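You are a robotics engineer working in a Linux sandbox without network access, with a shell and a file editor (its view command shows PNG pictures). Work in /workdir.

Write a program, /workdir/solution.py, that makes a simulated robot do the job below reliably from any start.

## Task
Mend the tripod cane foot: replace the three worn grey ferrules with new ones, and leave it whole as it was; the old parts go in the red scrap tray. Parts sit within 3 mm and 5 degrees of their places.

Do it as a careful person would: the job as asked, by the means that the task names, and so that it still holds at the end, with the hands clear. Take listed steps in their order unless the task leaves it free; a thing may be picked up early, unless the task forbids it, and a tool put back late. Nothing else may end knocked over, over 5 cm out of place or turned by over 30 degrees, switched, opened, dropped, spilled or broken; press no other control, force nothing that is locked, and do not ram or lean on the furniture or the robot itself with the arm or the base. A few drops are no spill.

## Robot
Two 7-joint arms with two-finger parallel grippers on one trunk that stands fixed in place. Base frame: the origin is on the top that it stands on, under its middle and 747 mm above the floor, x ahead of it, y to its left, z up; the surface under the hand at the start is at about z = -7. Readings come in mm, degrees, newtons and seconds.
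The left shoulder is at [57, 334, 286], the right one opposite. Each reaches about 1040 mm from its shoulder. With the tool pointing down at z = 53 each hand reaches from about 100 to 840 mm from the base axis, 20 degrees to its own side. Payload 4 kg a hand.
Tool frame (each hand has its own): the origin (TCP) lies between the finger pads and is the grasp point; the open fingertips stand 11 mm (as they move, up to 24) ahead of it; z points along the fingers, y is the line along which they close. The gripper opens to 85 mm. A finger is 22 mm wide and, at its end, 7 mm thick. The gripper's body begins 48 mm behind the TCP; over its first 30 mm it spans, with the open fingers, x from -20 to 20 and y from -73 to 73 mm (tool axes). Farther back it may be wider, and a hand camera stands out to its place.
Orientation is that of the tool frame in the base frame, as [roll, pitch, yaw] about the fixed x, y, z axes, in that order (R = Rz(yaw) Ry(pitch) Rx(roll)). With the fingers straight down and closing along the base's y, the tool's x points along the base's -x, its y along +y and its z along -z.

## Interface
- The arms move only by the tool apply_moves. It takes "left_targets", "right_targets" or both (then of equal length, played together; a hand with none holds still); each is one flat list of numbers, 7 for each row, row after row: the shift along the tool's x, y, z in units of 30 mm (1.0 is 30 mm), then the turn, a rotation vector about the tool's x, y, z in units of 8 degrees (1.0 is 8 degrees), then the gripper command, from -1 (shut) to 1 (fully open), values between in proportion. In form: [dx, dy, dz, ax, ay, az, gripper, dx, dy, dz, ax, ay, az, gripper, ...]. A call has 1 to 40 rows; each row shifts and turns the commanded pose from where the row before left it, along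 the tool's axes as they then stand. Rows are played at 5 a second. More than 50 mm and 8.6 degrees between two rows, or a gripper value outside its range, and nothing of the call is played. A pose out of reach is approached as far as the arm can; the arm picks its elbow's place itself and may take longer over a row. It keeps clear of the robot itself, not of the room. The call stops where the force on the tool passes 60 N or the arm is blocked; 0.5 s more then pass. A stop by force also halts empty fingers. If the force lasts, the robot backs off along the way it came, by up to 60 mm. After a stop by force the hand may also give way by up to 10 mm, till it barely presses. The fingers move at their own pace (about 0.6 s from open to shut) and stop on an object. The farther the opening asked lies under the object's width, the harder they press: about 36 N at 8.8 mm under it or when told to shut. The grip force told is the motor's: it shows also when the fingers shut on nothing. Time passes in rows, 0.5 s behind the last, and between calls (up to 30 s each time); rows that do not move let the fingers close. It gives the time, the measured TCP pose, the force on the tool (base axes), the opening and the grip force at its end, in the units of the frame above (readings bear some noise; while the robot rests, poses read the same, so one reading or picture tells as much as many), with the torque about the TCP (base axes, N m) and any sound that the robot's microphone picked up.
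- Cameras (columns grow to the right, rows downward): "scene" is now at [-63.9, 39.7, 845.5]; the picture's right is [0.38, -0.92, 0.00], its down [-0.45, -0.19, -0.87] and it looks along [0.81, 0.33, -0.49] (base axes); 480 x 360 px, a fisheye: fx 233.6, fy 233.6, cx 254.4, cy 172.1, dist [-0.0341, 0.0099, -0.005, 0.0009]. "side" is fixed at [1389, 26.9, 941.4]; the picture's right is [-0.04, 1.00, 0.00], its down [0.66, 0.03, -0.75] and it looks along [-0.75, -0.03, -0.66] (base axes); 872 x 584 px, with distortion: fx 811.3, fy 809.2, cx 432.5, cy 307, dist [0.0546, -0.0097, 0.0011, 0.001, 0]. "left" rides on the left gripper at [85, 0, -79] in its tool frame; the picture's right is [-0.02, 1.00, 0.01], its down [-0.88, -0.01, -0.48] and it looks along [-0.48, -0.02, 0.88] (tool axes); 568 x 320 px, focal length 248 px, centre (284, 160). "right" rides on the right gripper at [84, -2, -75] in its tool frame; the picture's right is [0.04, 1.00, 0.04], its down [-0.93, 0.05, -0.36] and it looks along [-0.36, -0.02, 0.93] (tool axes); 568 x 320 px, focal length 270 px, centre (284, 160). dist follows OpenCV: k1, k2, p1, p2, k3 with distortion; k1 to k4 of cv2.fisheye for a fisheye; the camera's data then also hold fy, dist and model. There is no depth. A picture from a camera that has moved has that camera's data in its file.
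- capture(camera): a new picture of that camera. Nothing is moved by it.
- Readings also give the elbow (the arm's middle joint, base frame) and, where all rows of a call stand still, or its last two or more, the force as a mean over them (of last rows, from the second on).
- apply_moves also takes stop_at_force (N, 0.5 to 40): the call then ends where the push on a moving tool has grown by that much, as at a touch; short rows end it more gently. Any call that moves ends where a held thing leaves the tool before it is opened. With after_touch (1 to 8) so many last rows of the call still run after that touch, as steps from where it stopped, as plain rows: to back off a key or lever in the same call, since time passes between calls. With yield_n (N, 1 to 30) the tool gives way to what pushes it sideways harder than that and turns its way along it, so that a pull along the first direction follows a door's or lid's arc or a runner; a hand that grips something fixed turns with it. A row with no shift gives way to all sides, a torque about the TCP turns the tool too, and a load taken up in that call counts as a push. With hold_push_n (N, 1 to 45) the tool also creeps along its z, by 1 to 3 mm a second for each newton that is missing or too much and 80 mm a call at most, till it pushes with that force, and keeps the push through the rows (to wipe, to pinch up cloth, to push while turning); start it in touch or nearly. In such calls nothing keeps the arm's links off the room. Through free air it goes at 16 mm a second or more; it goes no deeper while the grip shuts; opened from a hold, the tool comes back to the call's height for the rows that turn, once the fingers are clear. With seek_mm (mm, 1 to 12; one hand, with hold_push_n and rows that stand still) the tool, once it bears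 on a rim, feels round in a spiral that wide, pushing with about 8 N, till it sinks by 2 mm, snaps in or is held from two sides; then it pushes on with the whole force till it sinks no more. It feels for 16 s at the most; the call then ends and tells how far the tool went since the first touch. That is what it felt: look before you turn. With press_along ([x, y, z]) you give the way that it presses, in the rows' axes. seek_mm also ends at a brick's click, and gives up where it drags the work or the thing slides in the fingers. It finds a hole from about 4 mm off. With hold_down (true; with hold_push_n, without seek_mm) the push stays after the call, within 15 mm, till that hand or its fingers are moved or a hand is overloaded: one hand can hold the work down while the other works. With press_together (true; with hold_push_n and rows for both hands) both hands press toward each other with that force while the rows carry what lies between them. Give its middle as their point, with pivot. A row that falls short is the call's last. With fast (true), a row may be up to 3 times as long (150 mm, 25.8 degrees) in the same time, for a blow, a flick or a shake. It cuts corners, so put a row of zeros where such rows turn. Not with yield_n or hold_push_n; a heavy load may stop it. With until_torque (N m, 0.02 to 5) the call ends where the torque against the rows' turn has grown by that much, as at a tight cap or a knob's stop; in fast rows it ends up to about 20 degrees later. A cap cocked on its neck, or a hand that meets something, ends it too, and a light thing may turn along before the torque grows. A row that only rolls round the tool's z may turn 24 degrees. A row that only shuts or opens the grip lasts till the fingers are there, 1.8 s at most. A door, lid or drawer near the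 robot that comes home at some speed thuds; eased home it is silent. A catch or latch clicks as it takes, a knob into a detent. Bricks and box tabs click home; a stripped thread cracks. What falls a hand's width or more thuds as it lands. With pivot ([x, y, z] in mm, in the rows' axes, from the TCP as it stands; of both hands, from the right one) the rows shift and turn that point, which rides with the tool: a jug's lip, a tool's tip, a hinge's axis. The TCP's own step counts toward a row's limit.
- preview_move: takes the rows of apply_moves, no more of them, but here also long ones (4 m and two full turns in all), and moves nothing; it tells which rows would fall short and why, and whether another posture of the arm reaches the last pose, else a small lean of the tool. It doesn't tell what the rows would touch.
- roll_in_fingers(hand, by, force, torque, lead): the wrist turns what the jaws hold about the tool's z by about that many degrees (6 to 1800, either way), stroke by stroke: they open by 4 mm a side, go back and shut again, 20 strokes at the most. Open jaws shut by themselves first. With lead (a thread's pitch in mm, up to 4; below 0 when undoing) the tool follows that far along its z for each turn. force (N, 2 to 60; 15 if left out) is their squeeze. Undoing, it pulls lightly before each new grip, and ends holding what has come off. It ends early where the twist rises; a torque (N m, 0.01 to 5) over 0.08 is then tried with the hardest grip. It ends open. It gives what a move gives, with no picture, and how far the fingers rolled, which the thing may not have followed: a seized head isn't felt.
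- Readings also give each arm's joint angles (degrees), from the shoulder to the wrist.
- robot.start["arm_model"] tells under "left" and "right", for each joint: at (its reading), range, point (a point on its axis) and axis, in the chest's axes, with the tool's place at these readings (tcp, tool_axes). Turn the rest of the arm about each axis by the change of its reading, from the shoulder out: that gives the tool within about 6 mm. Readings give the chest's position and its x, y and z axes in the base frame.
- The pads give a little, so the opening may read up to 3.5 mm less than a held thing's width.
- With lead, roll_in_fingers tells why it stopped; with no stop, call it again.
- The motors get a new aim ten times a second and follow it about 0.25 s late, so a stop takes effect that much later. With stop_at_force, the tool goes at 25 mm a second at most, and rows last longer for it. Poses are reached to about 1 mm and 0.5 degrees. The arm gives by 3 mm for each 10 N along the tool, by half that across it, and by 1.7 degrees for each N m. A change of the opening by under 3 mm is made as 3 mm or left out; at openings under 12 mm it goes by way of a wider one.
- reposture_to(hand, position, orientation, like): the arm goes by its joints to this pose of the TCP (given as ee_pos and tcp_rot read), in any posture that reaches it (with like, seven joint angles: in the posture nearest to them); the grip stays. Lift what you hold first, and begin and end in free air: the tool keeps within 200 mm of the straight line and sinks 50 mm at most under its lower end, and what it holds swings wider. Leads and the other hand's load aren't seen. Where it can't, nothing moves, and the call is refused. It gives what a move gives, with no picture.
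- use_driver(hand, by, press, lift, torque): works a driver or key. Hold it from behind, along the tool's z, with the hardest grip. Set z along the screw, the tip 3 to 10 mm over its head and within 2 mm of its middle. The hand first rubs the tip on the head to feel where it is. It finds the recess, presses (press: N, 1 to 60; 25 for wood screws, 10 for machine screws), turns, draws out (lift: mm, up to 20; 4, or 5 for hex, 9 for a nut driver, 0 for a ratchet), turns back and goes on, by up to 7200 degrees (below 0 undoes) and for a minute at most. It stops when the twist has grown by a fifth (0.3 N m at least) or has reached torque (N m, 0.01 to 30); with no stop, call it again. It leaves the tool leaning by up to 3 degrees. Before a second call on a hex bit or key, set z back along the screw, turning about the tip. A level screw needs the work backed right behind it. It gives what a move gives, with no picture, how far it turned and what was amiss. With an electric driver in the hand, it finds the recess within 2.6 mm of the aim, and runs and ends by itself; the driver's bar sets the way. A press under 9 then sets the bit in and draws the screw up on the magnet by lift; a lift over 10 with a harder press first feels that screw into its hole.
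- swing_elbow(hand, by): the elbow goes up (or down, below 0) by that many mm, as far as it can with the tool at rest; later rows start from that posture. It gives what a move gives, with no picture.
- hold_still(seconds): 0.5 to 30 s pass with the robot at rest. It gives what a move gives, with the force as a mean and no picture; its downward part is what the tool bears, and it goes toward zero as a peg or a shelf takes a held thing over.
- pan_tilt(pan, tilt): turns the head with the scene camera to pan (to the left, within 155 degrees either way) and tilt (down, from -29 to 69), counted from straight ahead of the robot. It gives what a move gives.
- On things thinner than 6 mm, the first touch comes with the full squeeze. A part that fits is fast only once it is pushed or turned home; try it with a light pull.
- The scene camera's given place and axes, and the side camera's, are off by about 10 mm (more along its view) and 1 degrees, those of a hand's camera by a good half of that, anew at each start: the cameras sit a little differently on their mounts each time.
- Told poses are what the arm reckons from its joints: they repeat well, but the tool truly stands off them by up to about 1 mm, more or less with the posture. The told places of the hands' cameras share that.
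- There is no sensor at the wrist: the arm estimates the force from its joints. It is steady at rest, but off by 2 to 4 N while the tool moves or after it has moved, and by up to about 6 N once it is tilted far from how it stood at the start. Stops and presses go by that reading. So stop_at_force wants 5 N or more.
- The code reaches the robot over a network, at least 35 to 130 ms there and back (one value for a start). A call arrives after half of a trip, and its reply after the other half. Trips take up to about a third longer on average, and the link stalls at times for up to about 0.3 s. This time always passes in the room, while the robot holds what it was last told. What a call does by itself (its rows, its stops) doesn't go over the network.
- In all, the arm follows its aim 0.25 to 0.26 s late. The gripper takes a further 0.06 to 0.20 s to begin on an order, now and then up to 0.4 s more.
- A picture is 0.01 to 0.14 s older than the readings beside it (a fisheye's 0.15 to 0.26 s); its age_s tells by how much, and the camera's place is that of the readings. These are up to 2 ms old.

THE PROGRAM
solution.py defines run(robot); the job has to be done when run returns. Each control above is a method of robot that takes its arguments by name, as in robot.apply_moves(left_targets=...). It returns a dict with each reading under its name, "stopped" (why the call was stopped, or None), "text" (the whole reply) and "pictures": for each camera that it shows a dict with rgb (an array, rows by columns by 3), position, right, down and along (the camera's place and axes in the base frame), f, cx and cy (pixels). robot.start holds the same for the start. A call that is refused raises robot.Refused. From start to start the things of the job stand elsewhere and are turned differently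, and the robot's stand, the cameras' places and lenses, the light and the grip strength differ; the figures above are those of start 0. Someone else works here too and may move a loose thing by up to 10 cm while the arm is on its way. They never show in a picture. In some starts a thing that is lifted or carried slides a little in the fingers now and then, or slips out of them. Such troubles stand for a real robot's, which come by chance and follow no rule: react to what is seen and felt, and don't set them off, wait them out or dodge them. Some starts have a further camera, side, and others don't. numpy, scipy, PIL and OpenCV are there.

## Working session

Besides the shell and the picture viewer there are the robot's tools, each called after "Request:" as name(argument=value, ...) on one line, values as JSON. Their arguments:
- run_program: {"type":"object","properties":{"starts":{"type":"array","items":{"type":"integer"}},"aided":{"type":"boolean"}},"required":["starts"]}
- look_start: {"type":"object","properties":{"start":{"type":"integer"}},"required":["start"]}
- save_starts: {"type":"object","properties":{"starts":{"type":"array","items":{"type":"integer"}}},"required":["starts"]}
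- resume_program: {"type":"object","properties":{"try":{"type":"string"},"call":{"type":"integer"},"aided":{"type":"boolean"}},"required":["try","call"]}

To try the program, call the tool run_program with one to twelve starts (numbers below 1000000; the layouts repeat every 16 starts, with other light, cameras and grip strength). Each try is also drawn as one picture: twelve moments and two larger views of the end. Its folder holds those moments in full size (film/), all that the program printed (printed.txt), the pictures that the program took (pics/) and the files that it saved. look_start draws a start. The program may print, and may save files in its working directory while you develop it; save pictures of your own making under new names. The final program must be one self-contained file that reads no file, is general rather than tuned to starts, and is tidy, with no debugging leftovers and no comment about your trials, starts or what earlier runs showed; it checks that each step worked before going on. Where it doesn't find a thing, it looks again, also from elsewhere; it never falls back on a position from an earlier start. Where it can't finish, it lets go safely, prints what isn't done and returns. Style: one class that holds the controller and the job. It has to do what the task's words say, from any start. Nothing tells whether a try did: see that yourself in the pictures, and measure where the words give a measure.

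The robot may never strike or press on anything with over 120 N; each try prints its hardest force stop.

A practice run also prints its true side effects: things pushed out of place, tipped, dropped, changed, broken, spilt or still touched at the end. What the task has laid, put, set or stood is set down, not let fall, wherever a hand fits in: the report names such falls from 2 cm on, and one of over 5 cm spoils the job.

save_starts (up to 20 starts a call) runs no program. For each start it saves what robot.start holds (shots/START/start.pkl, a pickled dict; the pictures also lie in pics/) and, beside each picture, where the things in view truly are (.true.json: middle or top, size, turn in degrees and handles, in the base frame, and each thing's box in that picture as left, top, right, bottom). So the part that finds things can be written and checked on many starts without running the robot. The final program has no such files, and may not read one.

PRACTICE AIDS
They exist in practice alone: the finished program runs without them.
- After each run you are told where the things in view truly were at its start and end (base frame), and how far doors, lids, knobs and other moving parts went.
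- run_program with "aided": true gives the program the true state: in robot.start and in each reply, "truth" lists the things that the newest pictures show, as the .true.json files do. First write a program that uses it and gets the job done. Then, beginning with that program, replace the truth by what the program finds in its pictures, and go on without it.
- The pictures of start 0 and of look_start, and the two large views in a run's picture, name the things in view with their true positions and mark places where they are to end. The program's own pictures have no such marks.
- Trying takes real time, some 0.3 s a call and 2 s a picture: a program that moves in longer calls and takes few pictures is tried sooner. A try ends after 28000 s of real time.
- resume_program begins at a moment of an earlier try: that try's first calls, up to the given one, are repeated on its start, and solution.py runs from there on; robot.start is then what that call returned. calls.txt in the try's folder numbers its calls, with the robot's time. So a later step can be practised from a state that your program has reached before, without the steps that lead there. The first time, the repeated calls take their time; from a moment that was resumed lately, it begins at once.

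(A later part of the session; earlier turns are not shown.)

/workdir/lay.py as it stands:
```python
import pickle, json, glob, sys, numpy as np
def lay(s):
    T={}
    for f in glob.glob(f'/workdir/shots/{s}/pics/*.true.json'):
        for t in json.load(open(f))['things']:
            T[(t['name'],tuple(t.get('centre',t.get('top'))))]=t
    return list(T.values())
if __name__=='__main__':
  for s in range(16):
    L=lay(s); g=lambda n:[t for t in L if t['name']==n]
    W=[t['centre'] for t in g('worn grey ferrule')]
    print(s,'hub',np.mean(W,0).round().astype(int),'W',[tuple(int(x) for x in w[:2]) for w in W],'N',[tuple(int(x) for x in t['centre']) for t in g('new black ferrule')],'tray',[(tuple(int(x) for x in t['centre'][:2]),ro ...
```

View /workdir/m0.png

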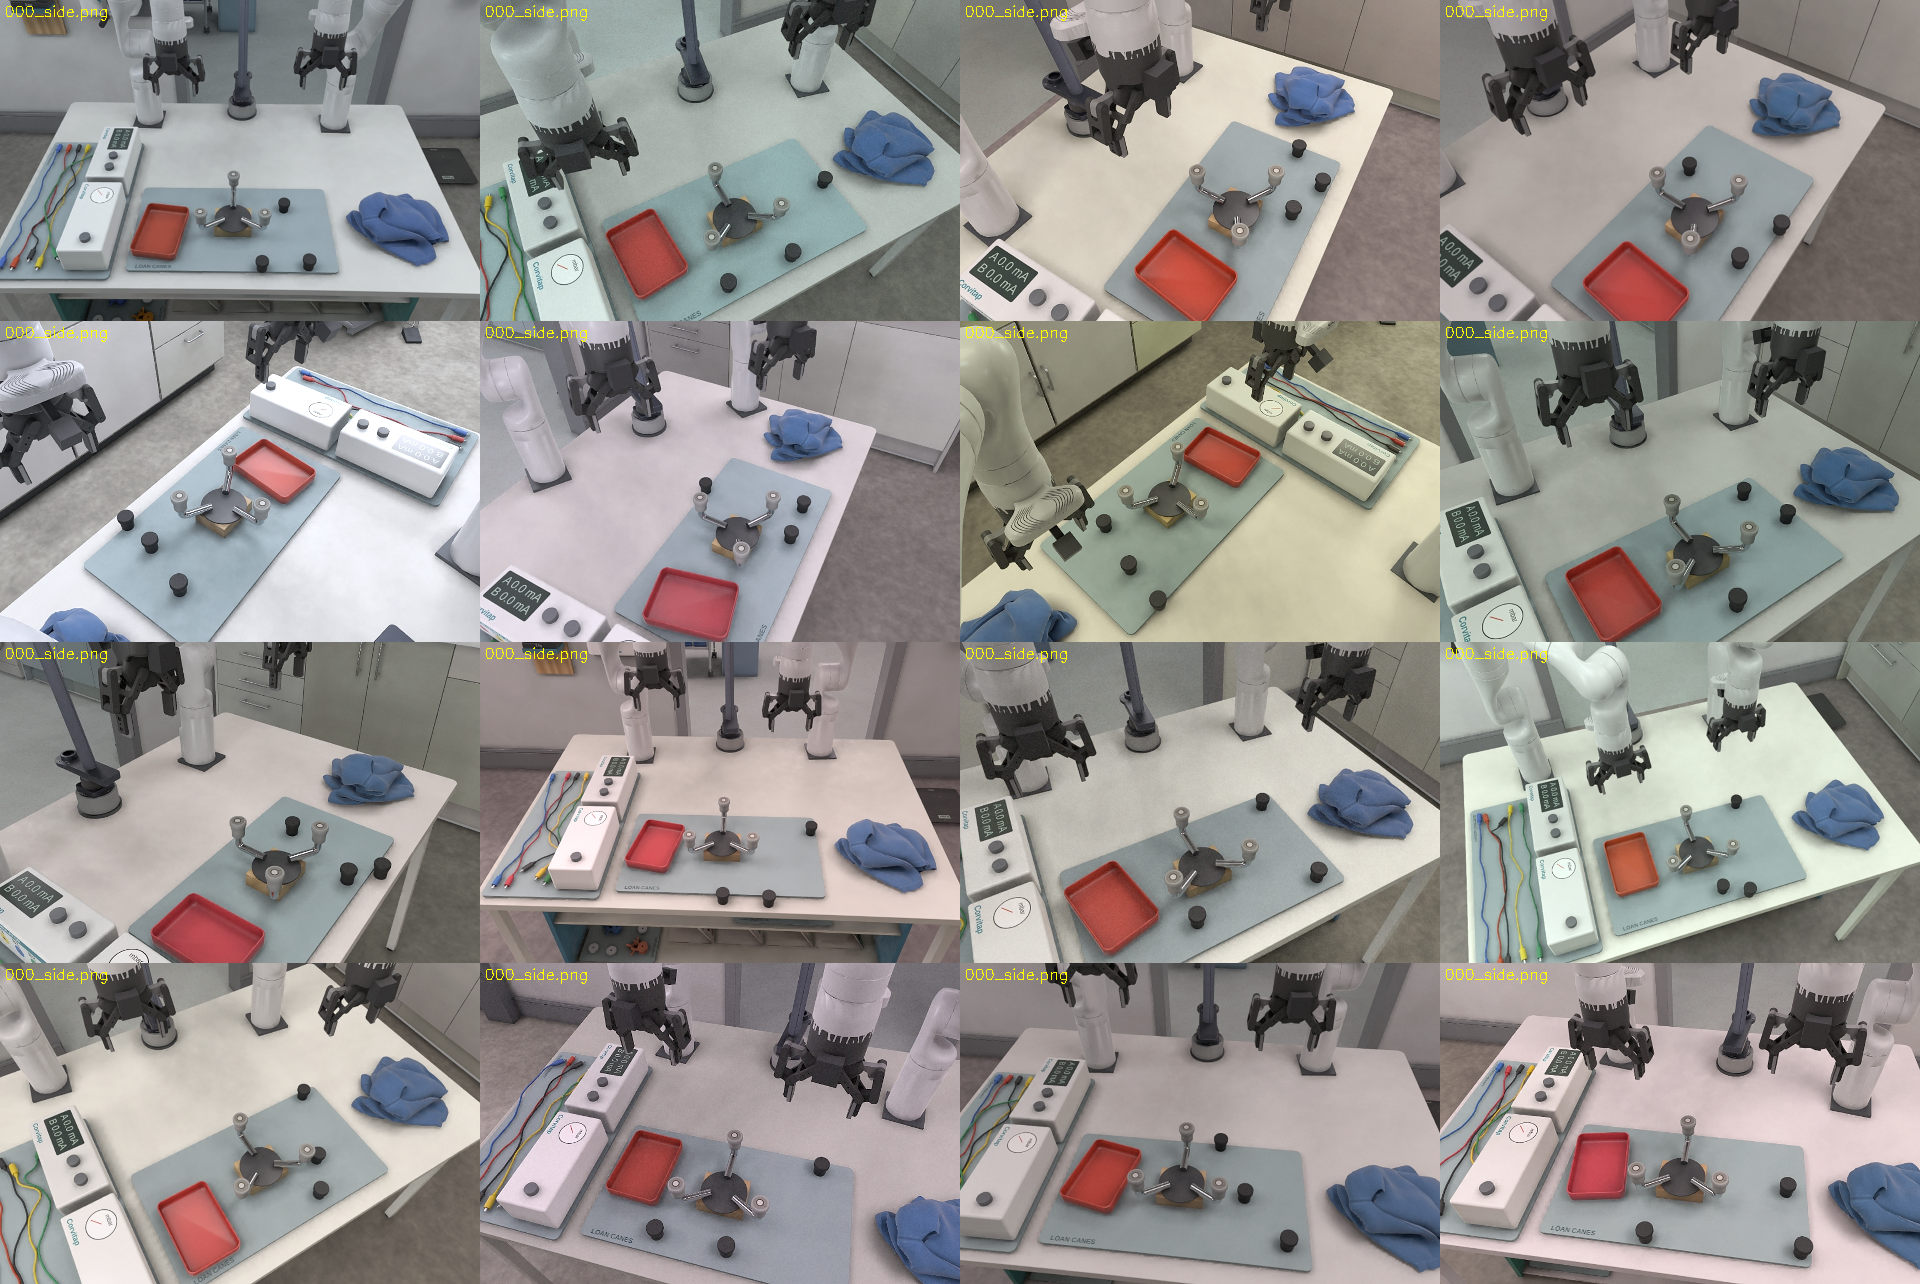

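```bash
mkdir -p /workdir/src && cd /workdir/src && cat > a_head.py <<'E'
"""Replace the three worn ferrules of a tripod cane foot, using both arms and their hand cameras.

Lengths are in mm, angles in degrees, forces in newtons. A tool pose is (position, rotation matrix).
A ferrule's pose is (middle of its tread, unit axis from its mouth to its tread).
"""
import itertools

import cv2
import numpy as np
from scipy import ndimage, optimize
from scipy.spatial.distance import cdist
from scipy.spatial.transform import Rotation

UP = np.array([0.0, 0.0, 1.0])
LEVEL = np.array([1.0, 1.0, 0.0])
HANDS = ("left", "right")
OTHER = {"left": "right", "right": "left"}
SIDE = {"left": 1, "right": -1}

# The robot.
SHOULDER = {hand: np.array([57.0, 334.0 * SIDE[hand], 286.0]) for hand in HANDS}
UPPER_ARM, FOREARM, WRIST = 421.0, 314.0, 310.0
SWIVEL = 65.0  # elbows swung out this far leave the shoulder motors most force to pull with
FEASIBLE = 30.0  # highest cost of a plan that may be carried out

# The work. Depths count down from the tread of a fitted ferrule.
HEIGHT, HEAD, NECK = 37.0, 17.0, 13.0  # a ferrule's length and its two radii
LEG_CIRCLE, TUBE, DISC = 95.0, 8.0, 49.0  # radii
LEG_END_DEPTH, TUBE_DEPTH, DISC_DEPTH, BOARD_DEPTH = 11.0, 64.0, 73.0, 107.0
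BOARD_THICKNESS = 10.0
TRAY_HALF, TRAY_RIM, TRAY_FLOOR = np.array([85.0, 60.0]), 30.0, 4.0


class Setback(Exception):
    """A step did not work; the job looks at how things stand and tries again."""


def unit(v):
    return v / np.maximum(np.linalg.norm(v, axis=-1, keepdims=True), 1e-9)


def dot(a, b):
    return np.sum(a * b, axis=-1)


def over(x):
    return np.maximum(x, 0.0)


def wrap(angle):
    return (angle + 180.0) % 360.0 - 180.0


def azimuth(v):
    return np.degrees(np.arctan2(v[..., 1], v[..., 0]))


def heading(angle):
    a = np.radians(angle)
    return np.stack([np.cos(a), np.sin(a), 0 * a], axis=-1)


def orient(camera_side, lean=0.0, roll=0.0):
    """Tool pointing down with its camera toward an azimuth; a positive lean tips the wrist away from it."""
    return Rotation.from_euler("ZYX", [camera_side, -lean, roll], degrees=True).as_matrix() * [1, -1, -1]


def frame(axis):
    """A rotation that takes z to the axis and keeps y level."""
    return Rotation.from_euler("ZY", [np.arctan2(axis[1], axis[0]), np.arccos(np.clip(axis[2], -1, 1))]).as_matrix()


class FerruleSwap:
    def __init__(self, robot):
        self.robot = robot
        self.now = robot.start
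        self.opening = {hand: robot.start[hand + "_grip_width"] for hand in HANDS}
        self.held = {hand: None for hand in HANDS}  # pose of the held ferrule in the tool frame
        self.hub = self.yaw = None  # middle of the three treads, azimuth of the first leg
        self.wears = ["worn"] * 3  # each leg: worn, bare, loose or fast
        self.tray = None  # middle of its floor, azimuth of its long side
        self.spares, self.scrap = [], []

E
cat > b_ctrl.py <<'E'
    # ------------------------------------------------------------------ moving

    def pose(self, hand):
        turn = Rotation.from_euler("xyz", self.now[hand + "_tcp_rot"], degrees=True)
        return np.array(self.now[hand + "_ee_pos"], float), turn.as_matrix()

    def force(self, hand):
        return np.array(self.now[hand + "_contact_force"], float)

    def width(self, hand):
        return self.now[hand + "_grip_width"]

    def heard(self, sound):
        return any(line.startswith("heard") and sound in line for line in self.now["text"].splitlines())

    def path(self, hand, goals, step, least=1):
        """Poses from the present one through the goals, turning the way that the last joint allows."""
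        def split(p, R, roll):
            normal = np.cross(-UP, R[:, 2])
            swing = unit(normal) * np.arctan2(np.linalg.norm(normal), -R[2, 2])
            side = azimuth(Rotation.from_rotvec(-swing).apply(R[:, 0]))
            return np.r_[p, np.degrees(swing), wrap(side - roll) + roll]

        poses = [self.pose(hand)]
        a = split(*poses[0], -SIDE[hand] * self.now[hand + "_joint angles"][6])
        for p, R in goals:
            b = split(p, R, self.posture(hand, p, R)[3])
            n = int(np.ceil(max(least, np.linalg.norm((b - a)[:3]) / step, np.linalg.norm((b - a)[3:]) / 6.5)))
            for c in np.linspace(a, b, n + 1)[1:]:
                poses.append((c[:3], Rotation.from_rotvec(c[3:6], degrees=True).as_matrix() @ orient(c[6])))
            a = b
        return poses

    def rows(self, hand, poses):
        grip = np.clip(self.opening[hand] / 42.5 - 1, -1, 1)
        rows = [np.r_[Ra.T @ (b - a) / 30, Rotation.from_matrix(Ra.T @ Rb).as_rotvec(degrees=True) / 8, grip]
                for (a, Ra), (b, Rb) in zip(poses, poses[1:])]
        return np.concatenate(rows).tolist()

    def play(self, paths, **options):
        """Play the hands' paths together. Returns why they were stopped, if they were."""
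        rows = {hand + "_targets": self.rows(hand, poses) for hand, poses in paths.items()}
        for i in range(0, len(next(iter(rows.values()))), 7 * 40):
            self.now = self.robot.apply_moves(**{key: r[i:i + 7 * 40] for key, r in rows.items()}, **options)
            if self.now["stopped"]:
                break
        return self.now["stopped"]

    def move(self, hand, *goals, step=30.0):
        """Move through free air."""
        stopped = self.play({hand: self.path(hand, goals, step)})
        if stopped:
            raise Setback(stopped)
        if np.linalg.norm(self.pose(hand)[0] - goals[-1][0]) > 8:
            raise Setback(f"the {hand} hand fell short of its goal")

    def feel(self, hand, goal, force=6.0):
        """Move slowly. Returns whether something was touched on the way."""
        return bool(self.play({hand: self.path(hand, [goal], 2.5)}, stop_at_force=force))

    def nudge(self, shifts):
        """Shift the aims of hands that are under load by a few millimetres."""
        paths = {}
        for hand, shift in shifts.items():
            p, R = self.pose(hand)
            paths[hand] = [(p + shift * part, R) for part in np.linspace(0, 1, 4)]
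        return self.play(paths)

    def yield_to(self, hand, rest, push=0.0):
        """The shift that brings a hand's load toward a downward push and nothing sideways."""
        return np.clip((self.force(hand) - rest - push * UP) * [0.15, 0.15, 0.4], -12, 12)

    def grip(self, hand, opening):
        self.opening[hand] = opening
        self.play({hand: [self.pose(hand)] * 3})
        return self.width(hand)

    def settle_elbow(self, hand, slack):
        by = self.posture(hand, *self.pose(hand))[0][2] - self.now[hand + "_elbow"][2]
        if abs(by) > slack:
            self.now = self.robot.swing_elbow(hand=hand, by=float(by))

    def clear_height(self):
        return 220.0 if self.hub is None else self.hub[2] + 65

    def backed_off(self, pose, by=None):
        """A pose on the line of approach to another: so far back, or else clear above the work."""
        p, R = pose
        back = unit(UP - R[:, 2])
        return p + back * (over(self.clear_height() - p[2]) / back[2] if by is None else by), R

    def travel(self, hand, goal):
        """Up, across and down to a pose."""
        self.move(hand, self.backed_off(self.pose(hand)), self.backed_off(goal), goal)
        self.settle_elbow(hand, 70)

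    def rest_pose(self, hand):
        return np.array([470.0, 370.0 * SIDE[hand], 270.0]), orient(-20 * SIDE[hand], 20)

    def park(self, hand):
        if np.linalg.norm(self.pose(hand)[0] - self.rest_pose(hand)[0]) > 10:
            self.travel(hand, self.rest_pose(hand))

    def enter(self, hand, goal):
        """Bring one hand over the work, with the other out of its way."""
        self.park(OTHER[hand])
        self.travel(hand, goal)

E
cat > c_plan.py <<'E'
    # ------------------------------------------------------------------ planning

    @staticmethod
    def posture(hand, p, R):
        """Elbow, wrist, and the wrist's bend and roll, for one tool pose or many."""
        wrist = p - WRIST * R[..., 2]
        line = unit(wrist - SHOULDER[hand])
        span = np.linalg.norm(wrist - SHOULDER[hand], axis=-1, keepdims=True)
        along = np.minimum((UPPER_ARM ** 2 + span ** 2 - FOREARM ** 2) / (2 * span), UPPER_ARM - 1)
        outward = unit(np.cross(UP, line))
        swivel = np.radians(SWIVEL * SIDE[hand])
        bulge = np.cos(swivel) * np.cross(line, outward) + np.sin(swivel) * outward
        elbow = SHOULDER[hand] + along * line + np.sqrt(UPPER_ARM ** 2 - along ** 2) * bulge
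        forearm = np.einsum("...i,...ij->...j", unit(wrist - elbow), R)
        return elbow, wrist, np.degrees(np.arccos(forearm[..., 2])), azimuth(forearm)

    def strain(self, hand, p, R):
        """Cost of poses near the arm's limits."""
        _, wrist, bend, roll = self.posture(hand, p, R)
        span = np.linalg.norm(wrist - SHOULDER[hand], axis=-1)
        excess = [(span - 640) / 15, (340 - span) / 12, (bend - 98) / 3, (35 - bend) / 5, (abs(roll) - 115) / 9]
        return sum(over(x) ** 2 for x in excess)

    def strength(self, hand, p, R):
        """The upward pull that the joints' torque limits leave beside the arm's own weight."""
        shoulder = SHOULDER[hand]
        elbow, wrist, _, _ = self.posture(hand, p, R)
        upper, fore = elbow - shoulder, wrist - elbow
        weights = [(22.8, shoulder + 0.51 * upper), (15.8, elbow + 0.58 * fore), (21.9, wrist + 0.44 * (p - wrist))]
        joints = [(shoulder, np.cross(UP, upper), 39e3, 0), (shoulder, upper, 39e3, 1),
                  (elbow, np.cross(upper, fore), 39e3, 1), (elbow, fore, 9e3, 2),
                  (wrist, np.cross(fore, p - wrist), 9e3, 2)]
        pulls = []
        for point, axis, limit, first in joints:
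            arm = np.cross(UP, unit(axis))
            lever = dot(p - point, arm)
            own = sum(weight * dot(centre - point, arm) for weight, centre in weights[first:])
            pulls.append((limit - own * np.sign(lever)) / np.maximum(abs(lever), 1.0))
        return np.min(pulls, axis=0)

    def body(self, hand, p, R, opening):
        """Balls (x, y, z, radius) that cover the hand and forearm at each pose; the fingertips come first."""
        tip, y = 24 - 13 * (opening / 85) ** 2.7, opening / 2
        knuckle = 42 + opening / 8
        half = [(x, y + 4, tip - z, 4.5) for z in (4, 14) for x in (-7, 7)]
        half += [(x, y + 7, tip - 28, 8) for x in (-4, 4)] + [(0, y + 16, -22, 16), (0, y / 2 + 33, -45, 21)]
        half += [(0, knuckle, -72, 23), (0, 15, -70, 24), (58, 27, -153, 25)]
        balls = [(x, s * y, z, r) for x, y, z, r in half for s in (-1, 1)]
        balls += [(81, 0, -98, 21), (62, 0, -122, 20), (-38, 0, -98, 24), (-38, 0, -110, 23)]
        balls += [(0, 0, z, 46) for z in (-118, -150, -185, -220, -255)] + [(0, 0, -WRIST, 75)]
        balls = np.array(balls, float)
        elbow, wrist, _, _ = self.posture(hand, p, R)
        forearm = np.stack([wrist + part * (elbow - wrist) for part in (0.3, 0.6, 0.9)], axis=1)
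        centres = np.concatenate([p[:, None] + np.einsum("nij,kj->nki", R, balls[:, :3]), forearm], axis=1)
        return np.dstack([centres, np.tile(np.r_[balls[:, 3], 55, 55, 55], (len(p), 1))])

    @staticmethod
    def gap(bodies, balls):
        apart = cdist(bodies[..., :3].reshape(-1, 3), balls[:, :3]) - balls[:, 3]
        return (apart.min(axis=1).reshape(bodies.shape[:2]) - bodies[..., 3]).min(axis=1)

    @staticmethod
    def tightness(gap):
        return over(16 - gap) ** 2 / 20 + 8 * over(2 - gap)

    def board(self):
        return self.hub[2] - BOARD_DEPTH

    def spoke(self, leg):
        return heading(self.yaw + 120.0 * leg)

    def tread(self, leg):
        return self.hub + LEG_CIRCLE * self.spoke(leg)

    def in_tray(self, along, across):
        middle, angle = self.tray
        return middle + along * heading(angle) + across * heading(angle + 90)

    def obstacles(self, but=None):
        """Balls that cover the things on the board, without the ferrule or leg whose tread is at `but`."""
        def other(tread):
            return but is None or np.linalg.norm(tread - but) > 20

        balls = [(*self.hub + r * heading(a) - (DISC_DEPTH + 16) * UP, 18)
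                 for r, n in ((20, 5), (46, 14)) for a in np.arange(n) * 360 / n]
        for leg in range(3):
            tread = self.tread(leg)
            if other(tread):
                balls += [(*tread - TUBE_DEPTH * UP - r * self.spoke(leg), 10) for r in range(8, 70, 14)]
                balls += [(*tread - depth * UP, 10) for depth in range(17, 60, 13)]
                if self.wears[leg] != "bare":
                    balls += [(*tread - 8 * UP, 19), (*tread - 27 * UP, 16)]
        for tread, axis in self.spares + self.scrap:
            if other(tread):
                balls += [(*tread - 9 * axis, 19), (*tread - 27 * axis, 16)]
        long, short = TRAY_HALF - 2
        rim = [(a, s * short) for a in np.linspace(-long, long, 18) for s in (-1, 1)]
        rim += [(s * long, b) for b in np.linspace(-short, short, 13) for s in (-1, 1)]
        balls += [(*self.in_tray(a, b) + (TRAY_RIM - TRAY_FLOOR - 4) * UP, 5) for a, b in rim]
        beyond = azimuth(self.tray[0] - self.hub)  # what stands beyond the tray is taken to be tall
        balls += [(*self.tray[0] + 135 * heading(beyond) + b * heading(beyond + 90) + z * UP, 32)
                  for b in range(-160, 161, 32) for z in (35, 80)]
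        return np.array(balls)

    @staticmethod
    def hold(lean, ferrule):
        """Where in the tool frame to hold a ferrule, by the angle between the tool and its axis."""
        axis = np.array([np.sin(np.radians(lean)), 0, -np.cos(np.radians(lean))])
        if ferrule[1][2] > 0.7:
            return 3 * UP + 6 * axis, axis
        return 15 * UP + (7 if ferrule[1][2] > -0.7 else 27) * axis, axis

    @staticmethod
    def spins(held, ferrule, step=15):
        """The tool poses round a ferrule's axis that put the held pose onto it."""
        spin = Rotation.from_rotvec(np.outer(np.arange(0, 360, step), UP), degrees=True).as_matrix()
        R = frame(ferrule[1]) @ spin @ frame(held[1]).T
        return ferrule[0] - R @ held[0], R

    def rate(self, hand, held, ferrule, opening):
        """Those poses and what each costs in reach and in clearance, on the way in as well."""
        p, R = self.spins(held, ferrule)
        cost = self.strain(hand, p, R) + over(0.93 + R[:, 2, 2]) * 8
        tread, axis = ferrule
        across = np.sqrt(over(1 - axis[2] ** 2))
        floor = min(self.board() + TRAY_FLOOR, tread[2] - HEAD * across, tread[2] - HEIGHT * axis[2] - NECK * across)
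        near = cost < FEASIBLE
        if near.any():
            bodies, balls = self.body(hand, p[near], R[near], opening), self.obstacles(tread)
            back = np.pad(unit(UP - R[near, :, 2]), ((0, 0), (0, 1)))[:, None]
            gap = np.min([self.gap(bodies + by * back, balls) for by in (0, 30, 65)], axis=0)
            low = bodies[..., 2] - bodies[..., 3]
            gap = np.minimum(gap, low[:, 12:].min(axis=1) - self.board())
            cost[near] += self.tightness(gap) + 10 * over(floor + 1 - low[:, :12].min(axis=1))
        return p, R, cost

    def best(self, hand, held, ferrules, opening=50):
        """The cheapest (cost, tool pose, ferrule pose) for a held pose and a choice of places."""
        choices = []
        for ferrule in ferrules:
            p, R, cost = self.rate(hand, held, ferrule, opening)
            cost += abs(self.posture(hand, p, R)[3]) / 400
            i = np.argmin(cost)
            choices.append((cost[i], (p[i], R[i]), ferrule))
        return min(choices, key=lambda choice: choice[0])

    def plan_carry(self, ferrule, places):
        """The cheapest (cost, hand, lean, grasp pose) to take a ferrule to one of the places."""
        tilt = np.degrees(np.arccos(np.clip(ferrule[1][2], -1, 1)))
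        plans = [(np.inf, None, None, None)]
        for hand, lean in itertools.product(HANDS, range(-170, 181, 10)):
            if abs(abs(lean) - tilt) < 56:
                held = self.hold(lean, ferrule)
                cost, grasp, _ = self.best(hand, held, [ferrule])
                cost += abs(lean - 20) / 50
                if cost < min(plan[0] for plan in plans):
                    plans.append((cost + self.best(hand, held, places)[0], hand, lean, grasp))
        return min(plans, key=lambda plan: plan[0])

    def tray_places(self, axis=UP):
        """Free places in the tray for a ferrule that rests with its axis so."""
        places = [self.resting(self.in_tray(a, b), axis) for a in (-48, 0, 48) for b in (-14, 14)]
        room = [min([np.linalg.norm(self.middle(place) - self.middle(old)) for old in self.scrap] + [46])
                for place in places]
        return [place for place, free in zip(places, room) if free == max(room)]

    @staticmethod
    def middle(ferrule):
        return ferrule[0] - HEIGHT / 2 * ferrule[1]

    @staticmethod
    def resting(ground, axis):
        """The pose of a ferrule with that axis whose middle is over a point of the ground it rests on."""
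        across, rise = np.sqrt(over(1 - axis[2] ** 2)), HEIGHT / 2 * axis[2]
        return ground + max(NECK * across + rise, HEAD * across - rise) * UP + HEIGHT / 2 * axis, axis

    def tube_holds(self, leg):
        """Poses that grip the level part of a leg, and their own costs."""
        holds = []
        for turn, lean, roll, inset in itertools.product((0, 180), range(10, 51, 8), (-10, 0, 10), (25, 31)):
            R = orient(azimuth(self.spoke(leg)) + turn, -lean if turn else lean, roll)
            p = self.tread(leg) - inset * self.spoke(leg) - TUBE_DEPTH * UP - (17.5 + lean / 10) * R[:, 2]
            holds.append((p, R, abs(roll) / 4 + (inset - 25) / 6 + abs(lean - 30) / 20))
        return [np.array(x) for x in zip(*holds)]

    def disc_holds(self, leg):
        """Poses that set the shut fingertips on the disc, opposite a leg, and their own costs."""
        holds = []
        for side, lean in itertools.product(range(0, 360, 15), (-30, -20, -10, 10, 20, 30)):
            R = orient(side, lean)
            corner = R @ [-10 * np.sign(lean), 0, 24]
            holds.append((self.hub - 27 * self.spoke(leg) - DISC_DEPTH * UP - corner, R, abs(lean) / 20))
        return [np.array(x) for x in zip(*holds)]

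    def plan_pair(self, leg, pulling):
        """The hand to work on a leg's ferrule, its lean and turn, and the pose in which the other holds the foot."""
        ferrule = (self.tread(leg), UP)
        hp, hR, own = self.tube_holds(leg) if pulling else self.disc_holds(leg)
        plans = []
        for hand in HANDS:
            holders = self.body(OTHER[hand], hp, hR, 30 if pulling else 0)
            held_cost = own + self.strain(OTHER[hand], hp, hR)
            held_cost += self.tightness(self.gap(holders[:, 12:], self.obstacles(ferrule[0])))
            for lean in range(-40, 51, 10):
                held = self.hold(lean, ferrule)
                p, R, cost = self.rate(hand, held, ferrule, 50)
                if pulling:
                    cost += over(60 - self.strength(hand, p, R)) ** 2 / 25 + self.best(hand, held, self.tray_places())[0]
                for i in np.argsort(cost)[:10]:
                    worker = self.body(hand, p[i:i + 1], R[i:i + 1], 50)[0]
                    total = cost[i] + (lean < 0) + held_cost + self.tightness(self.gap(holders, worker) - 4)
                    j = np.argmin(total)
                    plans.append((total[j], hand, held, R[i], (hp[j], hR[j])))
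        return min(plans, key=lambda plan: plan[0])

E
cat > t_plan.py <<'E'
import sys,time,pickle; sys.path.insert(0,'/workdir')
exec(''.join(open(f).read() for f in('a_head.py','b_ctrl.py','c_plan.py')))
from lay import lay
class R_: start=pickle.load(open('/workdir/shots/14/start.pkl','rb'))
def desc(j,h,p,R):
    e,w,b,r=j.posture(h,p,R); a=Rotation.from_matrix(R*[1,-1,-1]).as_euler('ZYX',degrees=True)
    return f'{h[0]} az{a[0]:.0f} ln{-a[1]:.0f} rl{a[2]:.0f} D{np.linalg.norm(w-SHOULDER[h]):.0f} b{b:.0f} r{r:.0f}'
def mk(s):
    L=lay(s); g=lambda n:[t for t in L if t['name']==n]
    j=FerruleSwap(R_); W=np.array([t['centre'] for t in g('worn grey ferrule')]); j.hub=W.mean(0)+18.7*UP; j.yaw=azimuth(W[np.argmin(W[:,0])]-j.hub)
    j.spares=[(np.array(t['centre'])+18.5*UP,UP) for t in g('new black ferrule')]; t=g('scrap')[0]; j.tray=(np.array(t['top']),t['yaw']+90)
    return j
if __name__=='__main__':
  for s in map(int,sys.argv[1:]):
    j=mk(s); t0=time.time()
    for leg in range(3):
        o=f'{s}/{leg}'
        for pulling in(1,0):
            c,h,held,R,(hp,hR)=j.plan_pair(leg,pulling); p=j.tread(leg)-R@held[0]
            gap=j.gap(j.body(h,p[None],R[None],50),j.body(OTHER[h],hp[None],hR[None],30*pulling)[0])[0]
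            o+=f' | c{c:.0f} {desc(j,h,p,R)} + {desc(j,OTHER[h],hp,hR)} gap{gap:.0f}'
            if pulling:
                tc,_,pl=j.best(h,held,j.tray_places()); j.scrap.append(pl); o+=f' F{j.strength(h,p,R):.0f} tray{tc:.0f}'; j.wears[leg]='bare'
                P=[j.plan_carry(f,[(j.tread(leg),UP)]) for f in j.spares]; i=np.argmin([x[0] for x in P]); o+=f' | pick {[round(x[0]) for x in P]} {P[i][1][0]}{P[i][2]}'; j.spares.pop(i); j.wears[leg]='fast'
        print(o)
  print(time.time()-t0)
E
python t_plan.py $(seq 0 15)
```

```text
0/0 | c11 r az-165 ln-20 rl0 D445 b75 r88 + l az2 ln-26 rl-10 D653 b87 r56 gap14 F52 tray1 | pick [0, 1, 0] l20 | c0 l az-60 ln10 rl0 D504 b70 r29 + r az105 ln10 rl-0 D623 b74 r45 gap20
0/1 | c12 r az45 ln40 rl-0 D435 b39 r-49 + l az-58 ln50 rl-0 D453 b29 r64 gap18 F57 tray8 | pick [0, 1] l20 | c0 r az60 ln10 rl0 D583 b72 r-0 + l az-135 ln10 rl0 D607 b77 r-72 gap20
0/2 | c13 l az-60 ln30 rl0 D500 b46 r8 + r az62 ln42 rl0 D474 b31 r-37 gap17 F49 tray5 | pick [0] l20 | c0 l az-60 ln10 rl0 D582 b72 r2 + r az135 ln10 rl0 D602 b77 r73 gap21
1/0 | c1 r az15 ln20 rl-0 D353 b78 r-112 + l az12 ln-42 rl0 D638 b90 r70 gap23 F79 tray0 | pick [0, 0, 0] r20 | c0 l az-45 ln10 rl0 D450 b72 r66 + r az120 ln10 rl0 D534 b69 r43 gap22
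1/1 | c6 r az90 ln20 rl-0 D495 b59 r26 + l az-48 ln50 rl-0 D354 b58 r98 gap18 F64 tray5 | pick [0, 0] l20 | c0 r az75 ln10 rl0 D503 b69 r2 + l az-120 ln10 rl0 D509 b67 r-35 gap22
1/2 | c9 l az60 ln-30 rl-0 D532 b63 r112 + r az72 ln42 rl0 D389 b31 r-46 gap19 F60 tray6 | pick [0] l20 | c0 l az-165 ln10 rl0 D559 b82 r-96 + r az0 ln10 rl0 D454 b75 r-100 gap22
2/0 | c3 l az-45 ln20 rl-0 D417 b66 r72 + r az4 ln-34 rl0 D636 b98 r-56 gap14 F64 tray0 | pick [0, 0, 0] r20 | c0 l az-60 ln10 rl0 D473 b70 r43 + r az105 ln10 rl-0 D544 b68 r33 gap20
2/1 | c5 r az75 ln20 rl0 D488 b57 r10 + l az-56 ln50 rl-0 D398 b43 r84 gap19 F61 tray4 | pick [0, 0] l20 | c0 r az75 ln10 rl0 D518 b69 r8 + l az-135 ln10 rl0 D559 b72 r-59 gap21
2/2 | c7 l az-60 ln20 rl0 D479 b57 r21 + r az64 ln50 rl0 D379 b30 r-69 gap18 F55 tray4 | pick [0] l0 | c0 l az-165 ln10 rl0 D609 b86 r-103 + r az-15 ln10 rl-0 D480 b77 r-109 gap21
3/0 | c5 r az30 ln20 rl0 D436 b69 r-77 + l az11 ln-34 rl-10 D651 b88 r61 gap18 F57 tray0 | pick [0, 0, 0] l20 | c0 l az-45 ln10 rl0 D490 b71 r48 + r az120 ln10 rl0 D639 b78 r60 gap22
3/1 | c13 r az45 ln40 rl-0 D445 b41 r-52 + l az-49 ln50 rl-0 D418 b39 r80 gap17 F52 tray8 | pick [0, 0] l20 | c0 r az105 ln10 rl-0 D632 b79 r52 + l az180 ln-10 rl0 D532 b76 r-96 gap21
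3/2 | c10 l az-45 ln30 rl0 D446 b48 r38 + r az71 ln42 rl-0 D490 b29 r-18 gap17 F59 tray5 | pick [0] l20 | c0 l az-165 ln10 rl0 D635 b90 r-113 + r az0 ln10 rl0 D556 b76 r-83 gap22
4/0 | c1 r az15 ln20 rl-0 D361 b77 r-110 + l az12 ln-42 rl-0 D648 b92 r68 gap23 F75 tray0 | pick [0, 0, 0] l20 | c0 l az-45 ln10 rl0 D454 b71 r64 + r az120 ln10 rl0 D546 b70 r45 gap22
4/1 | c6 r az90 ln20 rl-0 D507 b59 r27 + l az-48 ln50 rl0 D362 b56 r96 gap18 F58 tray5 | pick [0, 0] r20 | c0 r az75 ln10 rl0 D515 b69 r4 + l az-120 ln10 rl0 D517 b67 r-37 gap22
4/2 | c9 l az60 ln-30 rl-0 D543 b64 r110 + r az72 ln42 rl-0 D403 b30 r-43 gap19 F59 tray6 | pick [0] r20 | c0 l az-165 ln10 rl0 D568 b82 r-98 + r az0 ln10 rl0 D465 b75 r-98 gap22
5/0 | c2 r az-150 ln-20 rl0 D392 b67 r103 + l az31 ln-34 rl0 D649 b83 r82 gap19 F71 tray0 | pick [0, 0, 0] l20 | c0 l az-0 ln20 rl0 D505 b83 r108 + r az120 ln10 rl0 D609 b75 r57 gap21
5/1 | c20 r az45 ln50 rl0 D408 b36 r-72 + l az-29 ln50 rl-0 D407 b67 r104 gap11 F58 tray10 | pick [0, 0] l20 | c0 r az105 ln10 rl-0 D631 b79 r53 + l az-105 ln10 rl0 D558 b69 r-31 gap21
5/2 | c17 l az-90 ln40 rl0 D486 b40 r-46 + r az91 ln42 rl0 D511 b32 r36 gap23 F56 tray14 | pick [0] l20 | c0 l az-150 ln10 rl0 D587 b82 r-89 + r az15 ln10 rl0 D523 b72 r-69 gap21
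6/0 | c8 r az-165 ln-20 rl0 D419 b74 r88 + l az5 ln-26 rl-10 D662 b87 r60 gap15 F60 tray0 | pick [0, 0, 0] l20 | c0 l az-60 ln10 rl0 D529 b71 r30 + r az-45 ln-10 rl-0 D631 b80 r-101 gap22
6/1 | c12 r az45 ln30 rl0 D472 b48 r-31 + l az125 ln-50 rl0 D455 b34 r-108 gap22 F52 tray6 | pick [0, 0] l20 | c0 r az75 ln20 rl0 D558 b62 r22 + l az-150 ln10 rl0 D633 b82 r-87 gap26
6/2 | c16 l az-45 ln40 rl0 D436 b42 r56 + r az65 ln42 rl-0 D465 b29 r-26 gap15 F53 tray8 | pick [0] l20 | c0 l az-75 ln10 rl0 D599 b74 r-14 + r az-165 ln-10 rl0 D524 b72 r114 gap30
7/0 | c4 l az-45 ln20 rl-0 D432 b67 r71 + r az5 ln-34 rl0 D632 b98 r-55 gap13 F59 tray0 | pick [0, 0, 0] r20 | c0 l az-60 ln10 rl0 D488 b70 r42 + r az-45 ln-10 rl-0 D565 b74 r-112 gap22
7/1 | c7 r az75 ln20 rl0 D490 b57 r12 + l az-55 ln50 rl0 D408 b44 r85 gap19 F61 tray6 | pick [0, 0] l20 | c0 r az75 ln10 rl0 D519 b69 r9 + l az-135 ln10 rl0 D570 b73 r-59 gap21
7/2 | c9 l az-60 ln30 rl0 D442 b46 r29 + r az65 ln42 rl0 D397 b31 r-47 gap18 F57 tray5 | pick [0] l20 | c0 l az-165 ln10 rl0 D616 b87 r-103 + r az-165 ln-10 rl0 D460 b71 r102 gap32
8/0 | c4 l az-15 ln20 rl0 D400 b76 r102 + r az-2 ln-34 rl10 D642 b87 r-59 gap18 F63 tray0 | pick [0, 1, 0] l20 | c0 l az-60 ln10 rl0 D444 b68 r38 + r az105 ln10 rl-0 D586 b71 r35 gap21
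8/1 | c8 r az90 ln30 rl0 D520 b51 r37 + l az-62 ln50 rl0 D400 b30 r70 gap21 F56 tray5 | pick [0, 1] l20 | c0 r az60 ln10 rl0 D536 b70 r-12 + l az-135 ln10 rl0 D548 b72 r-64 gap21
8/2 | c7 l az-75 ln20 rl0 D508 b58 r-11 + r az58 ln50 rl0 D408 b37 r-78 gap20 F53 tray4 | pick [0] l0 | c0 l az-75 ln10 rl0 D539 b70 r-9 + r az135 ln10 rl0 D565 b73 r62 gap21
9/0 | c10 l az-45 ln30 rl0 D409 b59 r71 + r az-4 ln-26 rl0 D659 b96 r-58 gap9 F59 tray1 | pick [0, 0, 0] r20 | c0 l az-60 ln10 rl0 D520 b70 r29 + r az105 ln10 rl-0 D607 b73 r46 gap22
9/1 | c11 r az45 ln30 rl0 D460 b47 r-32 + l az-64 ln42 rl0 D500 b31 r33 gap14 F55 tray6 | pick [0, 0] r20 | c0 r az60 ln10 rl0 D562 b71 r0 + l az165 ln-10 rl0 D571 b74 r-114 gap20
9/2 | c16 l az-45 ln40 rl0 D453 b42 r53 + r az56 ln50 rl-0 D430 b29 r-67 gap18 F49 tray7 | pick [0] l20 | c0 l az-75 ln10 rl0 D615 b75 r-16 + r az135 ln10 rl0 D585 b76 r73 gap21
10/0 | c4 r az15 ln20 rl-0 D402 b76 r-100 + l az5 ln-34 rl-10 D644 b87 r61 gap16 F64 tray0 | pick [6, 0, 0] l20 | c0 l az-60 ln10 rl0 D487 b70 r37 + r az-45 ln-10 rl-0 D604 b77 r-108 gap22
10/1 | c9 r az90 ln40 rl0 D526 b46 r55 + l az-55 ln50 rl0 D417 b39 r79 gap20 F61 tray7 | pick [1, 0] l20 | c0 r az75 ln10 rl0 D554 b71 r12 + l az-135 ln10 rl0 D578 b74 r-64 gap21
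10/2 | c10 l az-45 ln30 rl0 D438 b51 r48 + r az65 ln42 rl-0 D434 b31 r-41 gap14 F58 tray6 | pick [6] l20 | c0 l az-165 ln10 rl0 D630 b88 r-108 + r az-165 ln-10 rl0 D500 b72 r107 gap32
11/0 | c8 l az-0 ln30 rl0 D393 b86 r122 + r az-4 ln-26 rl10 D642 b84 r-62 gap17 F54 tray1 | pick [1, 0, 0] r20 | c0 l az-60 ln10 rl0 D465 b68 r31 + r az105 ln10 rl-0 D623 b74 r42 gap22
11/1 | c12 r az60 ln30 rl0 D485 b46 r-15 + l az-64 ln42 rl0 D453 b30 r35 gap17 F50 tray5 | pick [1, 0] r20 | c0 r az75 ln10 rl0 D580 b72 r12 + l az165 ln-10 rl0 D516 b72 r-111 gap30
11/2 | c9 l az-75 ln30 rl0 D518 b48 r-23 + r az56 ln50 rl0 D441 b35 r-74 gap18 F52 tray5 | pick [0] l20 | c0 l az-75 ln10 rl0 D573 b72 r-16 + r az135 ln10 rl0 D601 b76 r68 gap21
12/0 | c5 r az60 ln30 rl0 D424 b52 r-55 + l az8 ln-34 rl0 D648 b97 r58 gap13 F60 tray1 | pick [0, 0, 0] r20 | c0 l az-45 ln20 rl-0 D381 b61 r59 + r az90 ln10 rl0 D640 b73 r23 gap23
12/1 | c18 r az45 ln40 rl-0 D453 b45 r-61 + l az-52 ln50 rl-0 D386 b34 r75 gap17 F46 tray8 | pick [0, 0] l20 | c0 r az75 ln10 rl0 D617 b74 r12 + l az180 ln-10 rl0 D484 b73 r-95 gap20
12/2 | c9 l az-45 ln30 rl0 D422 b46 r32 + r az68 ln42 rl0 D506 b32 r-35 gap17 F59 tray5 | pick [0] l20 | c0 l az-135 ln20 rl0 D612 b84 r-94 + r az-15 ln10 rl-0 D597 b81 r-99 gap21
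13/0 | c2 r az30 ln20 rl0 D377 b71 r-90 + l az8 ln-34 rl0 D640 b92 r67 gap16 F74 tray0 | pick [0, 0, 0] r20 | c0 l az-45 ln10 rl0 D453 b71 r61 + r az60 ln-10 rl0 D617 b91 r-13 gap20
13/1 | c7 r az75 ln20 rl0 D501 b57 r7 + l az-52 ln50 rl-0 D374 b47 r89 gap18 F55 tray5 | pick [0, 0] r10 | c0 r az75 ln10 rl0 D534 b70 r6 + l az180 ln-10 rl0 D493 b76 r-84 gap20
13/2 | c9 l az-45 ln30 rl0 D394 b51 r54 + r az68 ln42 rl-0 D416 b32 r-46 gap17 F73 tray6 | pick [0] r10 | c0 l az-60 ln10 rl0 D502 b69 r16 + r az150 ln10 rl0 D549 b75 r76 gap20
14/0 | c8 l az-60 ln30 rl0 D410 b51 r53 + r az-5 ln-34 rl10 D638 b89 r-56 gap12 F66 tray1 | pick [0, 0, 0] l20 | c0 l az-60 ln10 rl0 D513 b70 r33 + r az45 ln-10 rl0 D637 b92 r-16 gap20
14/1 | c10 r az45 ln30 rl0 D436 b47 r-35 + l az-65 ln42 rl0 D490 b32 r38 gap15 F61 tray6 | pick [0, 0] l20 | c0 r az60 ln10 rl0 D538 b70 r-2 + l az165 ln-10 rl0 D563 b74 r-110 gap20
14/2 | c13 l az-45 ln40 rl0 D440 b44 r59 + r az55 ln50 rl-0 D404 b32 r-72 gap18 F51 tray7 | pick [0] l20 | c0 l az-75 ln10 rl0 D604 b74 r-13 + r az135 ln10 rl0 D560 b74 r70 gap21
15/0 | c1 r az15 ln20 rl-0 D361 b78 r-112 + l az9 ln-42 rl-0 D643 b92 r67 gap22 F75 tray0 | pick [0, 0, 0] l20 | c0 l az-45 ln10 rl0 D442 b71 r66 + r az60 ln-10 rl0 D587 b88 r-18 gap20
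15/1 | c6 r az75 ln20 rl0 D470 b56 r2 + l az-51 ln50 rl0 D355 b54 r95 gap18 F66 tray5 | pick [0, 0] r20 | c0 r az75 ln10 rl0 D503 b68 r2 + l az180 ln-10 rl0 D479 b76 r-78 gap20
15/2 | c8 l az-60 ln20 rl0 D434 b56 r27 + r az69 ln50 rl0 D368 b30 r-70 gap19 F72 tray6 | pick [0] l20 | c0 l az-165 ln10 rl0 D563 b82 r-97 + r az0 ln10 rl0 D459 b75 r-100 gap21
2.5459277629852295
```

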